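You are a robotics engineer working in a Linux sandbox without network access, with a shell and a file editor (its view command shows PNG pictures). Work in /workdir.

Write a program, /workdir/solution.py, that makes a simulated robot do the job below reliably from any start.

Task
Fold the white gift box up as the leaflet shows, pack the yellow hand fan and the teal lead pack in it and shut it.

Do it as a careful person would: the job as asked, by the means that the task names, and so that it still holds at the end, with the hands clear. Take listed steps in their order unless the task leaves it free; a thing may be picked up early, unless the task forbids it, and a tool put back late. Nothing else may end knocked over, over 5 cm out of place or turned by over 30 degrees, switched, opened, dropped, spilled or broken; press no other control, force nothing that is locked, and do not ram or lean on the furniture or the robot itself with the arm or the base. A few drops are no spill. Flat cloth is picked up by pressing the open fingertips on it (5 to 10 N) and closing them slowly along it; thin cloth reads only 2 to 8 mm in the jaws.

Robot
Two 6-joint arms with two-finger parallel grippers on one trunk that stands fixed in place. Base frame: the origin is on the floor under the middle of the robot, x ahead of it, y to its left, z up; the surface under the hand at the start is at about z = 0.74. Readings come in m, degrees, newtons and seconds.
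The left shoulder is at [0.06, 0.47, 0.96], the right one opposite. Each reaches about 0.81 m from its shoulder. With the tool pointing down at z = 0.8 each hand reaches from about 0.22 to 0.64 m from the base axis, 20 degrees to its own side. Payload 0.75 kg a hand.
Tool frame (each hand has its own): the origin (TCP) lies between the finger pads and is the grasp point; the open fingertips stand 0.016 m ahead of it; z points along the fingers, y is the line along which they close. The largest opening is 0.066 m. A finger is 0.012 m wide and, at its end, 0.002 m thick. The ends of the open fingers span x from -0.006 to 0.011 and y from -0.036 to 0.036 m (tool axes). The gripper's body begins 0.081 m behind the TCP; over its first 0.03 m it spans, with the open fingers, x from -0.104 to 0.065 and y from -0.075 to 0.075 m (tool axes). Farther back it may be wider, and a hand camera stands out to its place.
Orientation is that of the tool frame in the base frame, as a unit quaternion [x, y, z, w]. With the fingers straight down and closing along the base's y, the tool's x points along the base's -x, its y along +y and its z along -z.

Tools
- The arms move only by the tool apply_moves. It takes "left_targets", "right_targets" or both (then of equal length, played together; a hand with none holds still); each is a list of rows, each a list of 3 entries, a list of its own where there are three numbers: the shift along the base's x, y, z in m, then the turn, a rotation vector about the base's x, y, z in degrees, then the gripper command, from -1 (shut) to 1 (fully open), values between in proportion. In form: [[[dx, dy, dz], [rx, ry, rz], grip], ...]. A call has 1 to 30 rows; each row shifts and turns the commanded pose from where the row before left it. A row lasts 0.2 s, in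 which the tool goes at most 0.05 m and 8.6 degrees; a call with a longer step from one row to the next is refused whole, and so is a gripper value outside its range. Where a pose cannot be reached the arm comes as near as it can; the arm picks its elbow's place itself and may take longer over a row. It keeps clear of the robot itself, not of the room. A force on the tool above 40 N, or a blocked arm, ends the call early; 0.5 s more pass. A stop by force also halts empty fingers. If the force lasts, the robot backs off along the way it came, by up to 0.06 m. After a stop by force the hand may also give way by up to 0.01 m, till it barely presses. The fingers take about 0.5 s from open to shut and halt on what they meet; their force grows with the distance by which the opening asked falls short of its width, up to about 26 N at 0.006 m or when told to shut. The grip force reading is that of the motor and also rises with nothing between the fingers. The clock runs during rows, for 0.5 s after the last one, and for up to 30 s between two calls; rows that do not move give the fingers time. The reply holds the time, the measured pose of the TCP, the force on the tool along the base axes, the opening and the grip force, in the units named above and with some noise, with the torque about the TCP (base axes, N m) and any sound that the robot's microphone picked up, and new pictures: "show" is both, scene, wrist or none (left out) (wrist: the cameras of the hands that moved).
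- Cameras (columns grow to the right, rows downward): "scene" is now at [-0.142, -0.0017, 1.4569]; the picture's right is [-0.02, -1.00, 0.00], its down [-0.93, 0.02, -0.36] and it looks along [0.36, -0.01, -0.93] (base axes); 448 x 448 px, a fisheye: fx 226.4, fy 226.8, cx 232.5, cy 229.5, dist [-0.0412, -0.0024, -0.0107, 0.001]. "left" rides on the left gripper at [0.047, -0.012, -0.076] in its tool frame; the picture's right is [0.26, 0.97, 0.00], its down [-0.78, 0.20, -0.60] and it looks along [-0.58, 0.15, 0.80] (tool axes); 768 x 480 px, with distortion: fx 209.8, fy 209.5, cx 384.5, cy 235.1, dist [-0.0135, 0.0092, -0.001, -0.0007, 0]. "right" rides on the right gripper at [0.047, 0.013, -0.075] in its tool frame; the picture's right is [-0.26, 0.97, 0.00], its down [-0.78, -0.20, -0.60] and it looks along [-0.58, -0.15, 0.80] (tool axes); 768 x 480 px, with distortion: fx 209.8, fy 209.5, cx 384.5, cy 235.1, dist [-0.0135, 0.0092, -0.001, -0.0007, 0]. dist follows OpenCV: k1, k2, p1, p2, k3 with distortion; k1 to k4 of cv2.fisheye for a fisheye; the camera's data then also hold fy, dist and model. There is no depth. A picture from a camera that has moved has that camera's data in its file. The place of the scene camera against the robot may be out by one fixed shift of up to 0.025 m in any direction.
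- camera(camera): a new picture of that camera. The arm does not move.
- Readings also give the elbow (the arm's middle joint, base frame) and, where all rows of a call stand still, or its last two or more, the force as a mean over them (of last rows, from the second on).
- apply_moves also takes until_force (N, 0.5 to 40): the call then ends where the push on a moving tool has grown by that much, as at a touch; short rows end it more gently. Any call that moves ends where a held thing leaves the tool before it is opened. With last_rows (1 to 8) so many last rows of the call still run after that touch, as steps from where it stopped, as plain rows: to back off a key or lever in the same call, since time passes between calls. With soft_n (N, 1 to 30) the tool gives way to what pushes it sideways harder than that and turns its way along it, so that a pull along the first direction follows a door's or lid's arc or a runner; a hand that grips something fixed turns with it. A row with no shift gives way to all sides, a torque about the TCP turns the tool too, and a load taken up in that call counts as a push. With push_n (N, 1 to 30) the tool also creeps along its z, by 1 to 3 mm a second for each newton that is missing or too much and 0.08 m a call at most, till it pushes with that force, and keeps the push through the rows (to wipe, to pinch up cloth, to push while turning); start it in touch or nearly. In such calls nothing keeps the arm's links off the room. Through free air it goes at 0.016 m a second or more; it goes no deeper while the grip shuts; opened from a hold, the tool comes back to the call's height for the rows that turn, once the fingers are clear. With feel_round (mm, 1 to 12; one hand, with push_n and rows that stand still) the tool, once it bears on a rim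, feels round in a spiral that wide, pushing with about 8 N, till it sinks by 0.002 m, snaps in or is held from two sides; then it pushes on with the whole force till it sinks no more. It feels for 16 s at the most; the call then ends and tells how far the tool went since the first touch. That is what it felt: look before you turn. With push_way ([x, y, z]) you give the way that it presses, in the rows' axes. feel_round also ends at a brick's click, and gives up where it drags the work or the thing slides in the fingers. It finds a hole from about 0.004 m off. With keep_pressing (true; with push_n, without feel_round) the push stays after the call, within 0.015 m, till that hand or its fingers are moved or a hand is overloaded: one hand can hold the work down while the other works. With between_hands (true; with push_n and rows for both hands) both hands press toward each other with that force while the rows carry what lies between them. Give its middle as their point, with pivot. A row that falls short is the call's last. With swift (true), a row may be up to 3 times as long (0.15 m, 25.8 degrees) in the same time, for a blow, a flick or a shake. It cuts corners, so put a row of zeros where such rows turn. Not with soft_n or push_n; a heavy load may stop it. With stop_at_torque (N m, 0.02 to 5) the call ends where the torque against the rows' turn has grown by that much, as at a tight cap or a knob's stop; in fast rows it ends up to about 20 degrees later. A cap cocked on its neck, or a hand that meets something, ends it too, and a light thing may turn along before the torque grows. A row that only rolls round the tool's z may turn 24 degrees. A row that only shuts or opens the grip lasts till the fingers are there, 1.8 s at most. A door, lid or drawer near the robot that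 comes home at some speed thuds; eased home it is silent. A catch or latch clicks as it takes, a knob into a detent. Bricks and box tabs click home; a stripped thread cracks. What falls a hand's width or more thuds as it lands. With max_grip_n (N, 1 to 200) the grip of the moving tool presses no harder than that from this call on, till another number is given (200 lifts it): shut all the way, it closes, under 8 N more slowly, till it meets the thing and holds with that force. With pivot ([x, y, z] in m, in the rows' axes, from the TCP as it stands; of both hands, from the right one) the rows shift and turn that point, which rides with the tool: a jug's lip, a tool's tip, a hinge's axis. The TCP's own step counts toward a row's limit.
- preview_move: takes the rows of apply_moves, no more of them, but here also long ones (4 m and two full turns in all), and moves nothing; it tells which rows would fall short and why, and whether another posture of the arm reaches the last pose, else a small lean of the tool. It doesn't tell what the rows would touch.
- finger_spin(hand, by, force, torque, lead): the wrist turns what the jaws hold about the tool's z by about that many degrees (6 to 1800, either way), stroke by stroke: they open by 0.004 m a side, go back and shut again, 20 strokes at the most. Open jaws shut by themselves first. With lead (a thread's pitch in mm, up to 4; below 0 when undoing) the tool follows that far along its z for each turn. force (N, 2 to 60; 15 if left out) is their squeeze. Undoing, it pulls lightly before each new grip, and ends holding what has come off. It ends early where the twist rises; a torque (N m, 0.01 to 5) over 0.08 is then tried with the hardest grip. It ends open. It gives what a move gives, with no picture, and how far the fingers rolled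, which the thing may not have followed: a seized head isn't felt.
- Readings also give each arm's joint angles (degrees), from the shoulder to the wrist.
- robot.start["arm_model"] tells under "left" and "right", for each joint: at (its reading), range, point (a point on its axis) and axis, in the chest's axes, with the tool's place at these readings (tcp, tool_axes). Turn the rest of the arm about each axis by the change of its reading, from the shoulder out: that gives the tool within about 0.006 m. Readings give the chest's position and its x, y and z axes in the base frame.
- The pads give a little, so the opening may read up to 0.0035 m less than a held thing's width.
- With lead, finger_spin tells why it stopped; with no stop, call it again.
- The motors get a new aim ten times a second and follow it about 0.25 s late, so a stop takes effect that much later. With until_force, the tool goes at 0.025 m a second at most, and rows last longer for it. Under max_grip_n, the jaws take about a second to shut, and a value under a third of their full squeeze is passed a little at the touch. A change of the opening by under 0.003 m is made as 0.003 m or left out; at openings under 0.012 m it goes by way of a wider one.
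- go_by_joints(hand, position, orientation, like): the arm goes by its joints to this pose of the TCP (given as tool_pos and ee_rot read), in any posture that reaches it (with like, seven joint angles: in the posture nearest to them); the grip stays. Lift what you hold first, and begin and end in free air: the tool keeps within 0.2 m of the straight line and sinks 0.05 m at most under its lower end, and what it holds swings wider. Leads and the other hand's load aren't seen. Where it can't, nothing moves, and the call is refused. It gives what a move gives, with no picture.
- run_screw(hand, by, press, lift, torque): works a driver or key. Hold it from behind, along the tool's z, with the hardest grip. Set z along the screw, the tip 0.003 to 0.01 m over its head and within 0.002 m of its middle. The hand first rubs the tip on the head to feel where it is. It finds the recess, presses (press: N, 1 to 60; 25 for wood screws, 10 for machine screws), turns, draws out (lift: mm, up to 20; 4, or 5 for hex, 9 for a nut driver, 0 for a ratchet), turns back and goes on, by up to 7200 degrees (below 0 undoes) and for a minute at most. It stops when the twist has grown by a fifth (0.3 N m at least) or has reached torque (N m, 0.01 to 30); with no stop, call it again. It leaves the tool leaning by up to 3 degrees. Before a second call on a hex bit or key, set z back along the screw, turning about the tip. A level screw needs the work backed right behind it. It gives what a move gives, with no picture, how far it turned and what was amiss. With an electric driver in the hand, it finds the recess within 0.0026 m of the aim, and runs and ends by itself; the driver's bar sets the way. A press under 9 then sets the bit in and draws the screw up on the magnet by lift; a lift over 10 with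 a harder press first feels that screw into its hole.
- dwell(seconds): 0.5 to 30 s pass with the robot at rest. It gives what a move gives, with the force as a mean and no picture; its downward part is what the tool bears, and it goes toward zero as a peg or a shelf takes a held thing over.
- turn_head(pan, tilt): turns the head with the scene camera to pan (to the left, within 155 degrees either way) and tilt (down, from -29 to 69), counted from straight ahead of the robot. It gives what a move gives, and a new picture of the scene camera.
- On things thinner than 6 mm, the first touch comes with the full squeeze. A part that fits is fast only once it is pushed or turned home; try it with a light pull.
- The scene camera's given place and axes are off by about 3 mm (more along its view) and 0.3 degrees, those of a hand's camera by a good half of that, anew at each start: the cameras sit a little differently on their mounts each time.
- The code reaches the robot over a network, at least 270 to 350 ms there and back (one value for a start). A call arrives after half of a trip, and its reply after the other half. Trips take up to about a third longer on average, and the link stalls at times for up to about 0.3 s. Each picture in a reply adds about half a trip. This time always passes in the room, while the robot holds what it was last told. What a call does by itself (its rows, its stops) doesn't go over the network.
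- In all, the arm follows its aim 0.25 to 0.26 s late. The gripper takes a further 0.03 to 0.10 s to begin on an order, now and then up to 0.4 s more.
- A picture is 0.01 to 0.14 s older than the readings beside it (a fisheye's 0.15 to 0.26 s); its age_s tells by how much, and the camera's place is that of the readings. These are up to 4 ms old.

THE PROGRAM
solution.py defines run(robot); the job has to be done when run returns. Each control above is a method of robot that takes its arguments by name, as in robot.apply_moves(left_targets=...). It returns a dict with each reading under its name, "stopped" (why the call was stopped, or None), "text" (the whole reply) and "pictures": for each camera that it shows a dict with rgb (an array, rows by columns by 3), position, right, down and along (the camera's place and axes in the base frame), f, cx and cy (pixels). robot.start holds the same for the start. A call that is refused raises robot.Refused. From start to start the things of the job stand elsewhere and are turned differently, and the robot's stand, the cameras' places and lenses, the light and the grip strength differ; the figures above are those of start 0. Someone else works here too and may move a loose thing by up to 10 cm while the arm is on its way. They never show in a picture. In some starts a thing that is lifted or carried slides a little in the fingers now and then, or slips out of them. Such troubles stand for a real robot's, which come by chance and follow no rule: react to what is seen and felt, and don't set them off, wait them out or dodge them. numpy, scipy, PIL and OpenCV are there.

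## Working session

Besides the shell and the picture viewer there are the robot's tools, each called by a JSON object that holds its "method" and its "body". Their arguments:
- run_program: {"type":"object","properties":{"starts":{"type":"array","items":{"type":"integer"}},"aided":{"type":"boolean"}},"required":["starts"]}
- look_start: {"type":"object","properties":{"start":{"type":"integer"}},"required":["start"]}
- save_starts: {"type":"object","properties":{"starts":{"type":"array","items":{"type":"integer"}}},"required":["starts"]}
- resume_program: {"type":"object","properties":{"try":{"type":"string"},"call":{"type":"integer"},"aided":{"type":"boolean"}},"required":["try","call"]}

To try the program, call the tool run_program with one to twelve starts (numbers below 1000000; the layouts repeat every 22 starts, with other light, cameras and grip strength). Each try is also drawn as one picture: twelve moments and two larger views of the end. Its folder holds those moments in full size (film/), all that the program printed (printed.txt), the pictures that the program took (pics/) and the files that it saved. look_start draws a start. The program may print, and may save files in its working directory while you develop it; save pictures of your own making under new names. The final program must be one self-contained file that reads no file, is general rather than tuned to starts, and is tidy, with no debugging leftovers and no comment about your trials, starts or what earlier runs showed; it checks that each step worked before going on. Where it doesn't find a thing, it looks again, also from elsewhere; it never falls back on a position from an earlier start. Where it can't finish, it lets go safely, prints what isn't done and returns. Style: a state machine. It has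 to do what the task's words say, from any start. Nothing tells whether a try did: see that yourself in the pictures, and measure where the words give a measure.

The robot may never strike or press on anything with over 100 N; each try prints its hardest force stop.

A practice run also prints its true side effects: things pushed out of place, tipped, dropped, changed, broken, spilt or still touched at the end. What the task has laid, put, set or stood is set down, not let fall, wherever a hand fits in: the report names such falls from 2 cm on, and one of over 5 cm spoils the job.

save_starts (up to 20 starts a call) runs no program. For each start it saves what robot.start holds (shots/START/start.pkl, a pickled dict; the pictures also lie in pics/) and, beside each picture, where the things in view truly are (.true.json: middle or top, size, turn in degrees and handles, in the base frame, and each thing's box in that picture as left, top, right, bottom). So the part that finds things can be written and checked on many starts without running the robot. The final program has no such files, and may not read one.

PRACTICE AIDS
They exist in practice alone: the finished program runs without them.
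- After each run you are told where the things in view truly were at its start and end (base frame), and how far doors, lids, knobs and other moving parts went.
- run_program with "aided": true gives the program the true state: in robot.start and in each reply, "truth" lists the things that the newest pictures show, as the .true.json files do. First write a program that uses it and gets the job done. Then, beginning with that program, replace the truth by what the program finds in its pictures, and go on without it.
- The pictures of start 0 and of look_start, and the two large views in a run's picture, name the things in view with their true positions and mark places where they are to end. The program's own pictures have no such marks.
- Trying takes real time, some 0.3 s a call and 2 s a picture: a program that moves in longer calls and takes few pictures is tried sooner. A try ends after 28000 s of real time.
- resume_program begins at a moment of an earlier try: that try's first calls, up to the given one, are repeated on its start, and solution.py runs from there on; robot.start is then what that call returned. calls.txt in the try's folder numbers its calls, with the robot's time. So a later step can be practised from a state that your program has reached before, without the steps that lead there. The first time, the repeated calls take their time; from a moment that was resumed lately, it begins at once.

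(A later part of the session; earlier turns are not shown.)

{"method": "run_program", "body": {"starts": [2,18,8,21], "aided": true}}

```text
start 2: the program ran to its end; ended at 92 s after 31 calls; force stops 0; side effects: none; picture: runs/020_start2/film.png
truly, at the start (base frame, m): white gift box middle [0.312, 0.018, 0.741], turned -86.0 degrees; yellow hand fan middle [0.448, 0.446, 0.774], turned -15.0 degrees; white gift box inside top [0.316, 0.018, 0.742], turned -86.0 degrees; teal lead pack middle [0.44, -0.285, 0.751], turned -155.0 degrees; white gift box left back ear middle [0.393, 0.163, 0.741], turned to 0.0 degrees (shut 90.0, open 0.0); white gift box left lid wing middle [0.484, 0.167, 0.741], turned to 0.0 degrees (shut 90.0, open 0.0); white gift box left inner wall middle [0.298, 0.253, 0.741], turned to 0.0 degrees (shut 90.0, open 0.0); white gift box right outer wall middle [0.322, -0.138, 0.741], turned to -0.0 degrees (shut 90.0, open 0.0); white gift box right back ear middle [0.41, -0.116, 0.741], turned to 0.0 degrees (shut 90.0, open 0.0); white gift box left wall top middle [0.3, 0.214, 0.741], turned to 0.0 degrees (shut 90.0, open 0.0); white gift box back wall middle [0.403, 0.024, 0.741], turned to -0.0 degrees (shut 90.0, open 0.0); white gift box right wall top middle [0.324, -0.177, 0.741], turned to 0.0 degrees (shut 90.0, open 0.0); white gift box left outer wall middle [0.303, 0.174, 0.741], turned to -0.0 degrees (shut 90.0, open 0.0); white gift box right front ear middle [0.232, -0.127, 0.741], turned to -0.0 degrees (shut 90.0, open 0.0); white gift box front wall middle [0.222, 0.013, 0.741], turned to -0.0 degrees (shut 90.0, open 0.0); white gift box right inner wall middle [0.327, -0.216, 0.741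], turned to 0.0 degrees (shut 90.0, open 0.0)
truly, at the end (base frame, m): white gift box middle [0.312, 0.019, 0.741], turned -86.0 degrees; yellow hand fan middle [0.448, 0.446, 0.774], turned -15.0 degrees; white gift box inside top [0.316, 0.019, 0.742], turned -86.0 degrees; teal lead pack middle [0.44, -0.285, 0.751], turned -155.0 degrees; white gift box right lid wing middle [0.501, -0.107, 0.747], turned to 12.0 degrees (shut 90.0, open 0.0); white gift box left outer wall middle [0.302, 0.175, 0.741], turned to 0.2 degrees (shut 90.0, open 0.0); white gift box lid middle [0.493, 0.03, 0.741], turned to -0.0 degrees (shut 90.0, open 0.0); white gift box right back ear middle [0.41, -0.115, 0.741], turned to 0.0 degrees (shut 90.0, open 0.0); white gift box left back ear middle [0.392, 0.164, 0.741], turned to 0.0 degrees (shut 90.0, open 0.0); white gift box left inner wall middle [0.297, 0.253, 0.742], turned to 2.6 degrees (shut 90.0, open 0.0); white gift box tuck flap middle [0.579, 0.036, 0.741], turned to 0.0 degrees (shut 90.0, open 0.0); white gift box back wall middle [0.403, 0.025, 0.741], turned to 0.0 degrees (shut 90.0, open 0.0); white gift box left front ear middle [0.214, 0.153, 0.741], turned to 0.0 degrees (shut 90.0, open 0.0); white gift box left lid wing middle [0.484, 0.168, 0.745], turned to 8.0 degrees (shut 90.0, open 0.0); white gift box right outer wall middle [0.322, -0.137, 0.741], turned to 0.0 degrees (shut 90.0, open 0.0); white gift box right inner wall middle [0.327, -0.21, 0.761], turned to 31.8 degrees (shut 90.0, open 0.0)
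truly, parts that move: white gift box left back ear turns from 90 (shut) to 0 (open) degrees: 0 at the start, 0 to 0 on the way, 0 at the end; white gift box left lid wing turns from 90 (shut) to 0 (open) degrees: 0 at the start, 0 to 8 on the way, 8 at the end; white gift box left inner wall turns from 90 (shut) to 0 (open) degrees: 0 at the start, 0 to 2.6 on the way, 2.6 at the end; white gift box right outer wall turns from 90 (shut) to 0 (open) degrees: -0 at the start, -0.1 to 0.1 on the way, 0 at the end; white gift box right back ear turns from 90 (shut) to 0 (open) degrees: 0 at the start, 0 to 0 on the way, 0 at the end; white gift box left wall top turns from 90 (shut) to 0 (open) degrees: 0 at the start, -1.7 to 0 on the way, -1.7 at the end; white gift box back wall turns from 90 (shut) to 0 (open) degrees: -0 at the start, -0 to -0 on the way, 0 at the end; white gift box right wall top turns from 90 (shut) to 0 (open) degrees: 0 at the start, 0 to 1.1 on the way, 0.2 at the end
    T 4  (312, 18, 4.0, 0) 
box [316.6  16.2   3.2] 1760
3.5 5 3.5
left inner end 0 -2 2 rest 0 -2 2 e [-3.4 -0.7 -2.7] felt [-0.3  0.3  1.9] (312, 17, 4.0, 0)
left wing end 8 rest 8 e [-7.  -3.8 -6. ] felt [ 0.1 -0.1  2.4] (312, 17, 3.0, 0)
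right inner end -0 1 68 rest 0 0 32 e [-1.   0.8  0.3] felt [ 0.2  1.5 -4.3] (312, 18, 3.0, 0)
right wing end 12 rest 12 e [-7.  -6.6 -6.8] felt [ 0.7  0.6 -1.2] (312, 19, 4.0, 0)
real 136.40939617156982

start 18: the program ran to its end; ended at 78 s after 31 calls; force stops 0; side effects: none; picture: runs/020_start18/film.png
truly, at the start (base frame, m): white gift box middle [0.287, -0.013, 0.741], turned -96.0 degrees; yellow hand fan middle [0.45, 0.432, 0.774], turned -149.0 degrees; white gift box inside top [0.291, -0.013, 0.742], turned -96.0 degrees; teal lead pack middle [0.424, -0.341, 0.751], turned 107.0 degrees; white gift box left back ear middle [0.392, 0.116, 0.741], turned to 0.0 degrees (shut 90.0, open 0.0); white gift box left wall top middle [0.31, 0.182, 0.741], turned to 0.0 degrees (shut 90.0, open 0.0); white gift box left inner wall middle [0.314, 0.221, 0.741], turned to 0.0 degrees (shut 90.0, open 0.0); white gift box left outer wall middle [0.305, 0.142, 0.741], turned to -0.0 degrees (shut 90.0, open 0.0); white gift box left lid wing middle [0.483, 0.104, 0.741], turned to 0.0 degrees (shut 90.0, open 0.0); white gift box left front ear middle [0.215, 0.136, 0.741], turned to -0.0 degrees (shut 90.0, open 0.0); white gift box right back ear middle [0.36, -0.162, 0.741], turned to 0.0 degrees (shut 90.0, open 0.0); white gift box right outer wall middle [0.27, -0.168, 0.741], turned to -0.0 degrees (shut 90.0, open 0.0); white gift box back wall middle [0.378, -0.023, 0.741], turned to -0.0 degrees (shut 90.0, open 0.0); white gift box right wall top middle [0.265, -0.207, 0.741], turned to 0.0 degrees (shut 90.0, open 0.0); white gift box right inner wall middle [0.261, -0.246, 0.741], turned to 0.0 degrees (shut 90.0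, open 0.0); white gift box right lid wing middle [0.452, -0.171, 0.741], turned to 0.0 degrees (shut 90.0, open 0.0)
truly, at the end (base frame, m): white gift box middle [0.287, -0.012, 0.741], turned -96.0 degrees; yellow hand fan middle [0.45, 0.432, 0.774], turned -149.0 degrees; white gift box inside top [0.291, -0.013, 0.742], turned -96.0 degrees; teal lead pack middle [0.424, -0.341, 0.751], turned 107.0 degrees; white gift box right lid wing middle [0.452, -0.165, 0.757], turned to 33.5 degrees (shut 90.0, open 0.0); white gift box left inner wall middle [0.312, 0.216, 0.761], turned to 31.6 degrees (shut 90.0, open 0.0); white gift box left outer wall middle [0.304, 0.143, 0.741], turned to 0.1 degrees (shut 90.0, open 0.0); white gift box right back ear middle [0.36, -0.161, 0.741], turned to 0.1 degrees (shut 90.0, open 0.0); white gift box lid middle [0.467, -0.032, 0.741], turned to -0.0 degrees (shut 90.0, open 0.0); white gift box left back ear middle [0.391, 0.117, 0.741], turned to 0.1 degrees (shut 90.0, open 0.0); white gift box tuck flap middle [0.553, -0.042, 0.741], turned to 0.1 degrees (shut 90.0, open 0.0); white gift box back wall middle [0.377, -0.022, 0.741], turned to 0.0 degrees (shut 90.0, open 0.0); white gift box left front ear middle [0.214, 0.137, 0.741], turned to 0.1 degrees (shut 90.0, open 0.0); white gift box left lid wing middle [0.481, 0.1, 0.757], turned to 34.2 degrees (shut 90.0, open 0.0); white gift box right outer wall middle [0.269, -0.167, 0.741], turned to 0.1 degrees (shut 90.0, open 0.0); white gift box right inner wall middle [0.261, -0.241, 0.76], turned to 29.8 degrees (shut 90.0, open 0.0)
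truly, parts that move: white gift box left back ear turns from 90 (shut) to 0 (open) degrees: 0 at the start, 0 to 0.1 on the way, 0.1 at the end; white gift box left wall top turns from 90 (shut) to 0 (open) degrees: 0 at the start, 0 to 1.5 on the way, 0.9 at the end; white gift box left inner wall turns from 90 (shut) to 0 (open) degrees: 0 at the start, 0 to 67.8 on the way, 31.6 at the end; white gift box left outer wall turns from 90 (shut) to 0 (open) degrees: -0 at the start, -0.1 to 0.1 on the way, 0.1 at the end; white gift box left lid wing turns from 90 (shut) to 0 (open) degrees: 0 at the start, 0 to 71.6 on the way, 34.2 at the end; white gift box left front ear turns from 90 (shut) to 0 (open) degrees: -0 at the start, -0 to 0.1 on the way, 0.1 at the end; white gift box right back ear turns from 90 (shut) to 0 (open) degrees: 0 at the start, 0 to 0.1 on the way, 0.1 at the end; white gift box right outer wall turns from 90 (shut) to 0 (open) degrees: -0 at the start, -0.1 to 0.1 on the way, 0.1 at the end
    T 4  (287, -13, -6.0, 0) 
box [290.8 -16.5  -6.4] 1605
3.5 5 12
left inner end -0 2 68 rest 0 1 32 e [-3.1 -0.5  0.5] felt [ 1.  -1.5 -1. ] (287, -14, -6.0, 0)
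left wing end 72 rest 34 e [-1.7 -2.1  2.6] felt [-0.9  0.1 -0. ] (287, -14, -7.0, 0)
right inner end -0 1 65 rest 0 -0 30 e [-1.3  3.4 -1.1] felt [-0.5  0.7 -2.4] (287, -13, -7.0, 0)
right wing end 70 rest 34 e [ 0.2 -0.7  1.9] felt [-1.  -0.2  0.5] (287, -12, -6.0, 0)
real 121.86584234237671

start 8: the program ran to its end; ended at 37 s after 14 calls; force stops 0; side effects: gift box is still touched; picture: runs/020_start8/film.png
truly, at the start (base frame, m): white gift box middle [0.296, -0.035, 0.741], turned -106.0 degrees; yellow hand fan middle [0.388, 0.401, 0.774], turned 90.0 degrees; white gift box inside top [0.3, -0.036, 0.742], turned -106.0 degrees; teal lead pack middle [0.542, -0.295, 0.751], turned -152.0 degrees; white gift box left inner wall middle [0.362, 0.191, 0.741], turned to 0.0 degrees (shut 90.0, open 0.0); white gift box left wall top middle [0.351, 0.153, 0.741], turned to 0.0 degrees (shut 90.0, open 0.0); white gift box left outer wall middle [0.34, 0.115, 0.741], turned to -0.0 degrees (shut 90.0, open 0.0); white gift box left back ear middle [0.421, 0.074, 0.741], turned to 0.0 degrees (shut 90.0, open 0.0); white gift box right back ear middle [0.343, -0.194, 0.741], turned to 0.0 degrees (shut 90.0, open 0.0); white gift box right lid wing middle [0.432, -0.218, 0.741], turned to 0.0 degrees (shut 90.0, open 0.0); white gift box left lid wing middle [0.508, 0.047, 0.741], turned to 0.0 degrees (shut 90.0, open 0.0); white gift box right outer wall middle [0.253, -0.185, 0.741], turned to -0.0 degrees (shut 90.0, open 0.0); white gift box back wall middle [0.384, -0.06, 0.741], turned to -0.0 degrees (shut 90.0, open 0.0); white gift box right wall top middle [0.242, -0.223, 0.741], turned to 0.0 degrees (shut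 90.0, open 0.0); white gift box lid middle [0.47, -0.085, 0.741], turned to -0.0 degrees (shut 90.0, open 0.0); white gift box left front ear middle [0.249, 0.124, 0.741], turned to -0.0 degrees (shut 90.0, open 0.0)
truly, at the end (base frame, m): white gift box middle [0.296, -0.035, 0.741], turned -106.0 degrees; yellow hand fan middle [0.388, 0.401, 0.774], turned 90.0 degrees; white gift box inside top [0.3, -0.036, 0.742], turned -106.0 degrees; teal lead pack middle [0.542, -0.295, 0.751], turned -152.0 degrees; white gift box back wall middle [0.384, -0.061, 0.741], turned to 0.0 degrees (shut 90.0, open 0.0); white gift box left wall top middle [0.351, 0.153, 0.741], turned to -0.4 degrees (shut 90.0, open 0.0); white gift box left inner wall middle [0.362, 0.19, 0.741], turned to 0.4 degrees (shut 90.0, open 0.0); white gift box left outer wall middle [0.34, 0.114, 0.741], turned to 0.0 degrees (shut 90.0, open 0.0); white gift box front wall middle [0.209, -0.01, 0.741], turned to -0.0 degrees (shut 90.0, open 0.0); white gift box right back ear middle [0.343, -0.194, 0.741], turned to 0.0 degrees (shut 90.0, open 0.0); white gift box right outer wall middle [0.253, -0.185, 0.741], turned to 0.0 degrees (shut 90.0, open 0.0); white gift box lid middle [0.47, -0.086, 0.741], turned to -0.0 degrees (shut 90.0, open 0.0); white gift box left back ear middle [0.421, 0.074, 0.741], turned to 0.0 degrees (shut 90.0, open 0.0); white gift box left front ear middle [0.249, 0.124, 0.741], turned to 0.0 degrees (shut 90.0, open 0.0); white gift box right lid wing middle [0.431, -0.219, 0.741], turned to 0.0 degrees (shut 90.0, open 0.0); white gift box left lid wing middle [0.508, 0.047, 0.741], turned to -0.0 degrees (shut 90.0, open 0.0)
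truly, parts that move: white gift box left inner wall turns from 90 (shut) to 0 (open) degrees: 0 at the start, 0 to 0.6 on the way, 0.4 at the end; white gift box left wall top turns from 90 (shut) to 0 (open) degrees: 0 at the start, -0.5 to 0 on the way, -0.4 at the end; white gift box left outer wall turns from 90 (shut) to 0 (open) degrees: -0 at the start, -0 to -0 on the way, 0 at the end; white gift box left back ear turns from 90 (shut) to 0 (open) degrees: 0 at the start, 0 to 0 on the way, 0 at the end; white gift box right back ear turns from 90 (shut) to 0 (open) degrees: 0 at the start, 0 to 0 on the way, 0 at the end; white gift box right lid wing turns from 90 (shut) to 0 (open) degrees: 0 at the start, 0 to 0 on the way, 0 at the end; white gift box left lid wing turns from 90 (shut) to 0 (open) degrees: 0 at the start, 0 to 0 on the way, -0 at the end; white gift box right outer wall turns from 90 (shut) to 0 (open) degrees: -0 at the start, -0 to -0 on the way, 0 at the end
    T 4  (296, -35, -16.0, 0) 
box [300.9 -32.9 -15.7] 1627
3.5 -3 12
left inner end 0 -0 0 rest 0 -0 0 e [-6.  -4.5 -4.4] felt [-0.  -0.   5.4] (296, -35, -16.0, 0)
Traceback (most recent call last):
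  File "solution.py", line 659, in run
    try: body(m)
         ~~~~^^^
  File "solution.py", line 730, in body
    lift(m,h,(190,110),(0,1,0),65.5,70,N*.85,tilt,fast,['wing']); follow(m)
    ~~~~^^^^^^^^^^^^^^^^^^^^^^^^^^^^^^^^^^^^^^^^^^^^^^^^^^^^^^^^
  File "solution.py", line 716, in lift
    m.move({h:[above(m,h),P.but([0,0,110]),P.but([0,0,8])]},tag='app'); m.settle(h)
    ~~~~~~^^^^^^^^^^^^^^^^^^^^^^^^^^^^^^^^^^^^^^^^^^^^^^^^^^^^^^^^^^^^
  File "solution.py", line 639, in move
    ok=Arms.move(s,paths,**k)
  File "solution.py", line 586, in move
    row, q[hand] = self._row(hand, a.toward(b, k / count), q[hand])
                   ~~~~~~~~~^^^^^^^^^^^^^^^^^^^^^^^^^^^^^^^^^^^^^^^
  File "solution.py", line 566, in _row
    raise Trouble(f'the {hand} hand cannot reach {pose.tip.round()}')
<run_path>.Trouble: the left hand cannot reach [499.  71. 850.]

real 57.728482723236084

start 21: the program ran to its end; ended at 36 s after 14 calls; force stops 0; side effects: gift box is still touched; picture: runs/020_start21/film.png
truly, at the start (base frame, m): white gift box middle [0.286, -0.005, 0.741], turned -113.0 degrees; yellow hand fan middle [0.312, 0.425, 0.774], turned 110.0 degrees; white gift box inside top [0.289, -0.007, 0.742], turned -113.0 degrees; teal lead pack middle [0.352, -0.41, 0.751], turned -48.0 degrees; white gift box right lid wing middle [0.398, -0.203, 0.741], turned to 0.0 degrees (shut 90.0, open 0.0); white gift box right back ear middle [0.313, -0.169, 0.741], turned to 0.0 degrees (shut 90.0, open 0.0); white gift box lid middle [0.452, -0.076, 0.741], turned to -0.0 degrees (shut 90.0, open 0.0); white gift box back wall middle [0.369, -0.041, 0.741], turned to -0.0 degrees (shut 90.0, open 0.0); white gift box left outer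 wall middle [0.347, 0.139, 0.741], turned to -0.0 degrees (shut 90.0, open 0.0); white gift box left wall top middle [0.362, 0.175, 0.741], turned to 0.0 degrees (shut 90.0, open 0.0); white gift box left back ear middle [0.422, 0.089, 0.741], turned to 0.0 degrees (shut 90.0, open 0.0); white gift box left front ear middle [0.258, 0.158, 0.741], turned to -0.0 degrees (shut 90.0, open 0.0); white gift box right outer wall middle [0.225, -0.149, 0.741], turned to -0.0 degrees (shut 90.0, open 0.0); white gift box tuck flap middle [0.532, -0.11, 0.741], turned to -0.0 degrees (shut 90.0, open 0.0); white gift box left inner wall middle [0.377, 0.211, 0.741], turned to 0.0 degrees (shut 90.0, open 0.0); white gift box right wall top middle [0.209, -0.185, 0.741], turned to 0.0 degrees (shut 90.0, open 0.0)
truly, at the end (base frame, m): white gift box middle [0.285, -0.006, 0.741], turned -113.0 degrees; yellow hand fan middle [0.312, 0.425, 0.774], turned 110.0 degrees; white gift box inside top [0.289, -0.008, 0.742], turned -113.0 degrees; teal lead pack middle [0.352, -0.41, 0.751], turned -48.0 degrees; white gift box back wall middle [0.369, -0.042, 0.741], turned to 0.0 degrees (shut 90.0, open 0.0); white gift box left inner wall middle [0.375, 0.207, 0.757], turned to 27.2 degrees (shut 90.0, open 0.0); white gift box left wall top middle [0.361, 0.174, 0.741], turned to -0.8 degrees (shut 90.0, open 0.0); white gift box left outer wall middle [0.346, 0.138, 0.741], turned to 0.1 degrees (shut 90.0, open 0.0); white gift box front wall middle [0.202, 0.029, 0.741], turned to 0.1 degrees (shut 90.0, open 0.0); white gift box right back ear middle [0.313, -0.17, 0.741], turned to 0.0 degrees (shut 90.0, open 0.0); white gift box right outer wall middle [0.224,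 -0.15, 0.741], turned to 0.1 degrees (shut 90.0, open 0.0); white gift box lid middle [0.452, -0.077, 0.741], turned to 0.0 degrees (shut 90.0, open 0.0); white gift box left back ear middle [0.422, 0.088, 0.741], turned to 0.0 degrees (shut 90.0, open 0.0); white gift box left front ear middle [0.257, 0.157, 0.741], turned to 0.0 degrees (shut 90.0, open 0.0); white gift box right wall top middle [0.209, -0.187, 0.741], turned to 0.0 degrees (shut 90.0, open 0.0); white gift box right lid wing middle [0.398, -0.204, 0.741], turned to 0.0 degrees (shut 90.0, open 0.0)
truly, parts that move: white gift box right lid wing turns from 90 (shut) to 0 (open) degrees: 0 at the start, 0 to 0 on the way, 0 at the end; white gift box right back ear turns from 90 (shut) to 0 (open) degrees: 0 at the start, 0 to 0 on the way, 0 at the end; white gift box lid turns from 90 (shut) to 0 (open) degrees: -0 at the start, -0 to -0 on the way, 0 at the end; white gift box back wall turns from 90 (shut) to 0 (open) degrees: -0 at the start, -0 to -0 on the way, 0 at the end; white gift box left outer wall turns from 90 (shut) to 0 (open) degrees: -0 at the start, -0 to 0.1 on the way, 0.1 at the end; white gift box left wall top turns from 90 (shut) to 0 (open) degrees: 0 at the start, -0.8 to 10 on the way, -0.8 at the end; white gift box left back ear turns from 90 (shut) to 0 (open) degrees: 0 at the start, 0 to 0 on the way, 0 at the end; white gift box left front ear turns from 90 (shut) to 0 (open) degrees: -0 at the start, -0 to -0 on the way, 0 at the end
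    T 4  (286, -5, -23.0, 0) 
box [290.5  -2.3 -22.7] 1567
5 12 12
left inner end -0 10 61 rest 0 -1 27 e [-2.2 -3.5  2.1] felt [-0.9 -0.8 -5.3] (285, -6, -23.0, 0)
Traceback (most recent call last):
  File "solution.py", line 659, in run
    try: body(m)
         ~~~~^^^
  File "solution.py", line 730, in body
    lift(m,h,(190,110),(0,1,0),65.5,70,N*.85,tilt,fast,['wing']); follow(m)
    ~~~~^^^^^^^^^^^^^^^^^^^^^^^^^^^^^^^^^^^^^^^^^^^^^^^^^^^^^^^^
  File "solution.py", line 716, in lift
    m.move({h:[above(m,h),P.but([0,0,110]),P.but([0,0,8])]},tag='app'); m.settle(h)
    ~~~~~~^^^^^^^^^^^^^^^^^^^^^^^^^^^^^^^^^^^^^^^^^^^^^^^^^^^^^^^^^^^^
  File "solution.py", line 639, in move
    ok=Arms.move(s,paths,**k)
  File "solution.py", line 586, in move
    row, q[hand] = self._row(hand, a.toward(b, k / count), q[hand])
                   ~~~~~~~~~^^^^^^^^^^^^^^^^^^^^^^^^^^^^^^^^^^^^^^^
  File "solution.py", line 566, in _row
    raise Trouble(f'the {hand} hand cannot reach {pose.tip.round()}')
<run_path>.Trouble: the left hand cannot reach [522.  60. 857.]

real 57.66824769973755
```

```bash
cd /workdir
cat dev/t2.py; python3 dev/t2.py 0 1 4 5 6 11 14 19
```

```text
import pickle,sys
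for f in('p1_arm','p2_box','p3_see'): exec(open('dev/'+f+'.py').read())
T=[]
for st in map(int,sys.argv[1:]):
    s0=pickle.load(open(f'shots/{st}/start.pkl','rb')); v=View('scene',s0)
    xs=np.arange(850,50,-3.);ys=np.arange(700,-700,-3.)
    im=np.clip(255*(v.from_above(xs,ys,0)/255)**.7,0,255).astype(np.uint8).copy()
    for x in range(100,850,100): cv2.line(im,(0,int((850-x)/3)),(8,int((850-x)/3)),(255,0,0)); cv2.line(im,(229,int((850-x)/3)),(237,int((850-x)/3)),(255,0,0)); cv2.putText(im,str(x),(10,int((850-x)/3)+4),0,.35,(255,0,0))
    cv2.putText(im,str(st),(430,15),0,.5,(255,255,0)); T.append(im)
cv2.imwrite('v.png',np.vstack([np.hstack(T[i:i+3]) for i in range(0,len(T),3)])[...,::-1])Traceback (most recent call last):
  File "/workdir/dev/t2.py", line 10, in <module>
    cv2.imwrite('v.png',np.vstack([np.hstack(T[i:i+3]) for i in range(0,len(T),3)])[...,::-1])
                        ~~~~~~~~~^^^^^^^^^^^^^^^^^^^^^^^^^^^^^^^^^^^^^^^^^^^^^^^^^^
    return _nx.concatenate(arrs, 0, dtype=dtype, casting=casting)
           ~~~~~~~~~~~~~~~^^^^^^^^^^^^^^^^^^^^^^^^^^^^^^^^^^^^^^^
ValueError: all the input array dimensions except for the concatenation axis must match exactly, but along dimension 1, the array at index 0 has size 1401 and the array at index 2 has size 934
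```

View /workdir/v.png

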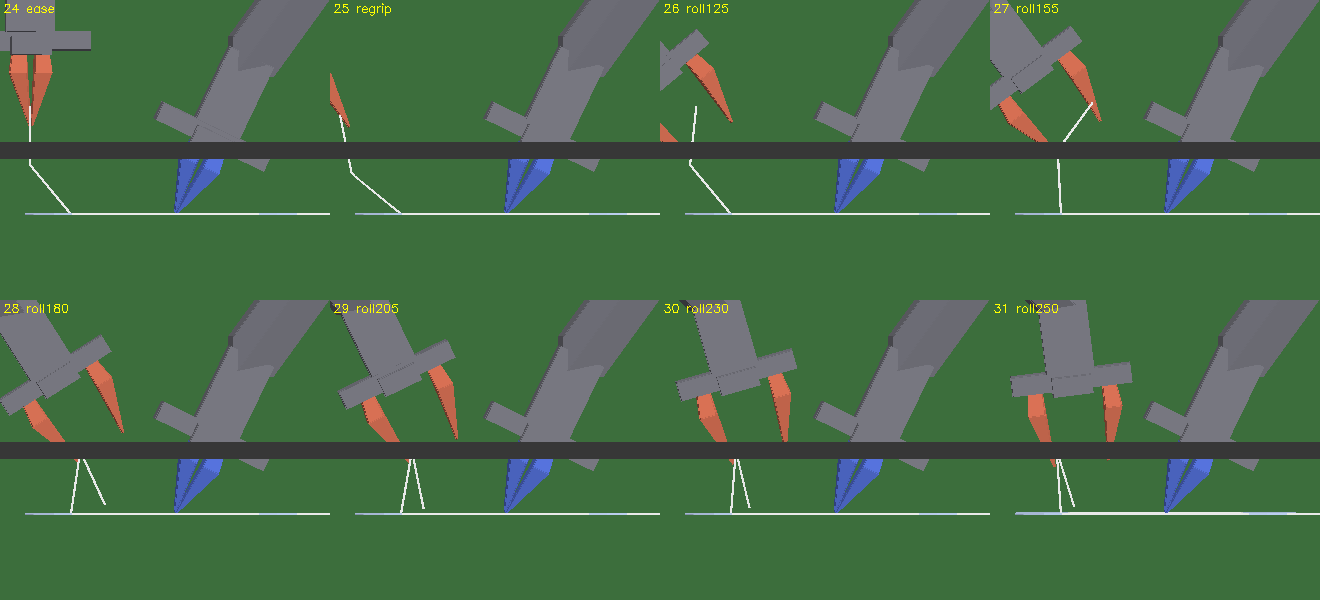

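```bash
cd /workdir; ls; ls dev; wc -l dev/*.py
```

```text
__pycache__
all_left.png
all_scene.png
dev
geo.py
mk
pics
runs
shots
solution.py
start0
tab.py
v.png
an1.py
an2.py
an3.py
an4.py
an5.py
an6.py
an7.py
an8.py
dbg.py
dry.py
e1.py
e2.py
e3.py
e4.py
e5.py
e6.py
kin.py
mot0.py
mot1.py
ov.py
p1_arm.py
p2_box.py
p3_see.py
p4_move.py
sheet.py
st.py
state.py
t1.py
t2.py
viewer.py
vis.py
x0.py
x1.py
x2.py
x3.py
x4.py
x5.py
   10 dev/an1.py
   36 dev/an2.py
   42 dev/an3.py
   15 dev/an4.py
   17 dev/an5.py
   18 dev/an6.py
   19 dev/an7.py
   21 dev/an8.py
   47 dev/dbg.py
   51 dev/dry.py
   19 dev/e1.py
   19 dev/e2.py
   26 dev/e3.py
   11 dev/e4.py
   10 dev/e5.py
   33 dev/e6.py
   30 dev/kin.py
   49 dev/mot0.py
   72 dev/mot1.py
   18 dev/ov.py
  119 dev/p1_arm.py
  118 dev/p2_box.py
  237 dev/p3_see.py
  140 dev/p4_move.py
   16 dev/sheet.py
    1 dev/st.py
    4 dev/state.py
   14 dev/t1.py
   10 dev/t2.py
   73 dev/viewer.py
   24 dev/vis.py
   50 dev/x0.py
   32 dev/x1.py
   47 dev/x2.py
   18 dev/x3.py
   46 dev/x4.py
   20 dev/x5.py
 1532 total
```

```bash
cd /workdir/dev; cat p1_arm.py p2_box.py
```

```text
"""Fold the white gift box, pack the hand fan and the lead pack in it, and shut it."""
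import cv2
import numpy as np
from scipy.spatial.transform import Rotation

# ---------------------------------------------------------------- geometry and kinematics
# Lengths are in mm and angles in degrees throughout; only the robot's own calls use metres.

HANDS = ('left', 'right')
SIDE = {'left': 1, 'right': -1}
OTHER = {'left': 'right', 'right': 'left'}
TABLE = 740.0
UP = np.array([0.0, 0.0, 1.0])
TIP = np.array([2.5, 0.0, 16.0])            # middle of the shut fingertips in the tool frame
UPPER_ARM = np.array([59.55, 0.0, 300.0])
FOREARM, WRIST = 300.0, 199.8
JOINT_MIN = np.array([-175, -104, 14, -175, -105, -175])
JOINT_MAX = np.array([175, 70, 178, 175, 126, 175])


def sin(a):
    return np.sin(np.radians(a))


def cos(a):
    return np.cos(np.radians(a))


def atan2(y, x):
    return np.degrees(np.arctan2(y, x))


def wrap(a):
    return (a + 180) % 360 - 180


def unit(v):
    v = np.asarray(v, float)
    return v / (np.linalg.norm(v, axis=-1, keepdims=True) + 1e-12)


def rot_x(a):
    return np.array([[1, 0, 0], [0, cos(a), -sin(a)], [0, sin(a), cos(a)]])


def rot_y(a):
    return np.array([[cos(a), 0, sin(a)], [0, 1, 0], [-sin(a), 0, cos(a)]])


def rot_z(a):
    return np.array([[cos(a), -sin(a), 0], [sin(a), cos(a), 0], [0, 0, 1]])


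def to_matrix(v):
    return Rotation.from_rotvec(v, degrees=True).as_matrix()


def to_vector(R):
    return Rotation.from_matrix(R).as_rotvec(degrees=True)


def tool_axes(along, closing):
    """Tool orientation with the fingers along one direction and closing as near as can be along another."""
    z = unit(along)
    y = unit(closing - z * np.dot(closing, z))
    return np.array([np.cross(y, z), y, z]).T


def shoulder(hand):
    return np.array([60.0, 470.0 * SIDE[hand], 960.0])


def chain(hand, q):
    """Elbow, wrist, tool orientation and the six joint axes."""
    s = SIDE[hand]
    waist = rot_z(-s * q[0])
    upper = waist @ rot_y(q[1])
    fore = upper @ rot_y(q[2])
    rolled = fore @ rot_z(-s * q[3])
    R = rolled @ rot_y(q[4]) @ rot_z(-s * q[5])
    elbow = shoulder(hand) + upper @ UPPER_ARM
    axes = [-s * UP, waist[:, 1], waist[:, 1], -s * fore[:, 2], rolled[:, 1], -s * R[:, 2]]
    return elbow, elbow + fore[:, 2] * FOREARM, R, axes


def forward(hand, q):
    _, wrist, R, _ = chain(hand, q)
    return wrist + R[:, 2] * WRIST, R


def inverse(hand, p, R, near):
    """Joint angles for a TCP pose, in the wrist posture nearest to `near`; None if it is out of reach."""
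    s = SIDE[hand]
    w = p - R[:, 2] * WRIST - shoulder(hand)
    upper, offset = np.linalg.norm(UPPER_ARM), atan2(UPPER_ARM[0], UPPER_ARM[2])
    c = (w @ w - upper ** 2 - FOREARM ** 2) / (2 * upper * FOREARM)
    if abs(c) > 1:
        return None
    bend, waist = np.degrees(np.arccos(c)), atan2(w[1], w[0])
    lift = atan2(np.hypot(w[0], w[1]), w[2]) - atan2(FOREARM * sin(bend), upper + FOREARM * c) - offset
    M = (rot_z(waist) @ rot_y(lift + bend + offset)).T @ R
    pitch = np.degrees(np.arccos(np.clip(M[2, 2], -1, 1)))
    roll, spin = -s * atan2(M[1, 2], M[0, 2]), -s * atan2(M[2, 1], -M[2, 0])
    arm = [-s * waist, lift, bend + offset]
    postures = [np.array(arm + [roll, pitch, spin]), np.array(arm + [wrap(roll + 180), -pitch, wrap(spin + 180)])]
    return min(postures, key=lambda q: np.abs(q - near).sum())


def motor_aim(hand, q, lean):
    """The aim under which the soft joints come to rest at q; lean (-1 to 1) is the way each one last turned."""
    elbow, wrist, R, axes = chain(hand, q)
    origins = [shoulder(hand)] * 2 + [elbow] + [wrist] * 3
    weights = (((origins[0] + elbow) / 2, 7.8, 2), ((elbow + wrist) / 2, 7.8, 3), (wrist + R[:, 2] * 80, 8.8, 6))
    load = np.array([sum(axes[j] @ np.cross(at - origins[j], -UP) * n for at, n, upto in weights if j < upto)
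                     for j in range(6)]) / 1000
    friction = np.array([0.11, 0.15 + 0.14 * abs(load[1]), 0.33, 0.13, 0.23, 0.18])
    return q + friction * lean - load * [0, 0.19, 0.13, 0.6, 0.3, 0]


# ---------------------------------------------------------------- the box
# Box frame: origin under the middle of the floor, x toward the lid, y to the left.

CARD = 1.5
HALF_W, HALF_L, HEIGHT = 53.5, 118.2, 75.0


def _panels():
    """name -> (parent, point on the hinge, way the flat panel runs from the hinge, outline)."""
    def both(half):
        return half + [(x, -y) for x, y in half[::-1]]

    ear = [(126.5, 116), (124.5, 139), (112.5, 164), (58, 164), (55.3, 160), (55.3, 116)]
    wing = [(229, 110), (204, 175.5), (175, 175.5), (158, 165), (146, 152), (136, 137), (131, 123), (129.5, 110)]
    panels = {
        'floor': (None, (0, 0), (0, 0), both([(-53.5, 118.2), (53.5, 118.2)])),
        'front': ('floor', (-53.5, 0), (-1, 0), both([(-128.5, 116), (-53.5, 116)])),
        'back': ('floor', (53.5, 0), (1, 0), both([(53.5, 116), (128.5, 116)])),
        'lid': ('back', (128.5, 0), (1, 0), both([(128.5, 110), (233, 110)])),
        'flap': ('lid', (233, 0), (1, 0), both([(233, 106.5), (281, 106.5), (296, 100), (302.5, 85)])),
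    }
    for hand, s in SIDE.items():
        for name, parent, y, outline in (
                ('front ear', 'front', 116, [(-x, y) for x, y in ear]),
                ('back ear', 'back', 116, ear),
                ('wing', 'lid', 110, wing),
                ('outer', 'floor', 118.2, [(-54, 118.2), (-54, 193.3), (54, 193.3), (54, 118.2)]),
                ('top', hand + ' outer', 193.3, [(-51.5, 193.3), (-51.5, 198), (51.5, 198), (51.5, 193.3)]),
                ('inner', hand + ' top', 198, [(-51, 198), (-48.5, 271.5), (48.5, 271.5), (51, 198)])):
            panels[hand + ' ' + name] = (parent, (0, s * y), (0, s), [(x, s * y) for x, y in outline])
    return {name: (parent, np.array([*hinge, 0.0]), np.array([*out, 0.0]), np.array(outline, float))
            for name, (parent, hinge, out, outline) in panels.items()}


PANELS = _panels()
NAMES = list(PANELS)
FOLDS = NAMES[1:]


def _edge_samples():
    """Points along the panels' edges: panel number, place, outward direction and whether it is a cut edge."""
    rows = []
    for i, (parent, hinge, out, outline) in enumerate(PANELS.values()):
        children = [p for p in PANELS.values() if p[0] == NAMES[i]]
        for a, b in zip(outline, np.roll(outline, -1, axis=0)):
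            length = np.linalg.norm(b - a)
            normal = unit([b[1] - a[1], a[0] - b[0]])
            normal *= np.sign(normal @ (a - outline.mean(0)))
            if length < 10:
                continue
            for t in np.arange(3, length - 2, 5) / length:
                at = a + t * (b - a)
                crease = any(abs((at - h[:2]) @ o[:2]) < 0.5 and o.any() for _, h, o, _ in children + [PANELS[NAMES[i]]])
                notch = at[0] < -128 and abs(at[1]) < 12
                tab = abs(at[1]) > 271 and 17 < abs(at[0]) < 39
                if not notch and not tab:
                    rows.append((i, *at, *normal, not crease))
    rows = np.array(rows)
    flat = np.zeros((len(rows), 1))
    return rows[:, 0].astype(int), np.c_[rows[:, 1:3], flat], np.c_[rows[:, 3:5], flat], rows[:, 5] > 0


EDGE_PANEL, EDGE_AT, EDGE_OUT, EDGE_CUT = _edge_samples()


def lineage(name):
    return [name] + lineage(PANELS[name][0]) if name else []


CARRIES = np.array([[fold in lineage(name) for fold in FOLDS] for name in NAMES])


class Box:
    """Where the box lies (x, y, yaw) and how far each crease is folded."""

    def __init__(self, place, folds=None):
        self.place = np.array(place, float)
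        self.folds = dict(folds or dict.fromkeys(FOLDS, 0.0))

    def copy(self):
        return Box(self.place, self.folds)

    @property
    def axes(self):
        return rot_z(self.place[2])

    def point(self, x, y, z):
        return self.axes @ [x, y, z] + [self.place[0], self.place[1], TABLE]

    def local(self, p):
        return (p - self.point(0, 0, 0)) @ self.axes

    def frames(self):
        """name -> (R, t) that takes a point of the flat blank's middle plane to the room."""
        frames = {'floor': (self.axes, self.point(0, 0, CARD / 2))}
        for name in FOLDS:
            parent, hinge, out, _ = PANELS[name]
            R, t = frames[parent]
            turn = (rot_y(-out[0] * self.folds[name]) if out[0] else rot_x(out[1] * self.folds[name]))
            frames[name] = (R @ turn, t + R @ (hinge - turn @ hinge))
        return frames


def first_hit(frames, origin, through):
    """How far each ray from origin goes till it meets card, as a share of the way to its point `through`."""
    nearest = np.full(len(through), np.inf)
    for name, (R, t) in frames.items():
        start, way = (origin - t) @ R, (through - origin) @ R
        share = -start[2] / np.where(np.abs(way[:, 2]) < 1e-9, 1e-9, way[:, 2])
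        at = start[:2] + share[:, None] * way[:, :2]
        outline = PANELS[name][3]
        side = np.roll(outline, -1, axis=0) - outline
        cross = side[:, 0] * (at[:, 1:] - outline[:, 1]) - side[:, 1] * (at[:, :1] - outline[:, 0])
        inside = ((cross >= 0).all(1) | (cross <= 0).all(1)) & (share > 0)
        nearest = np.where(inside, np.minimum(nearest, share), nearest)
    return nearest
```

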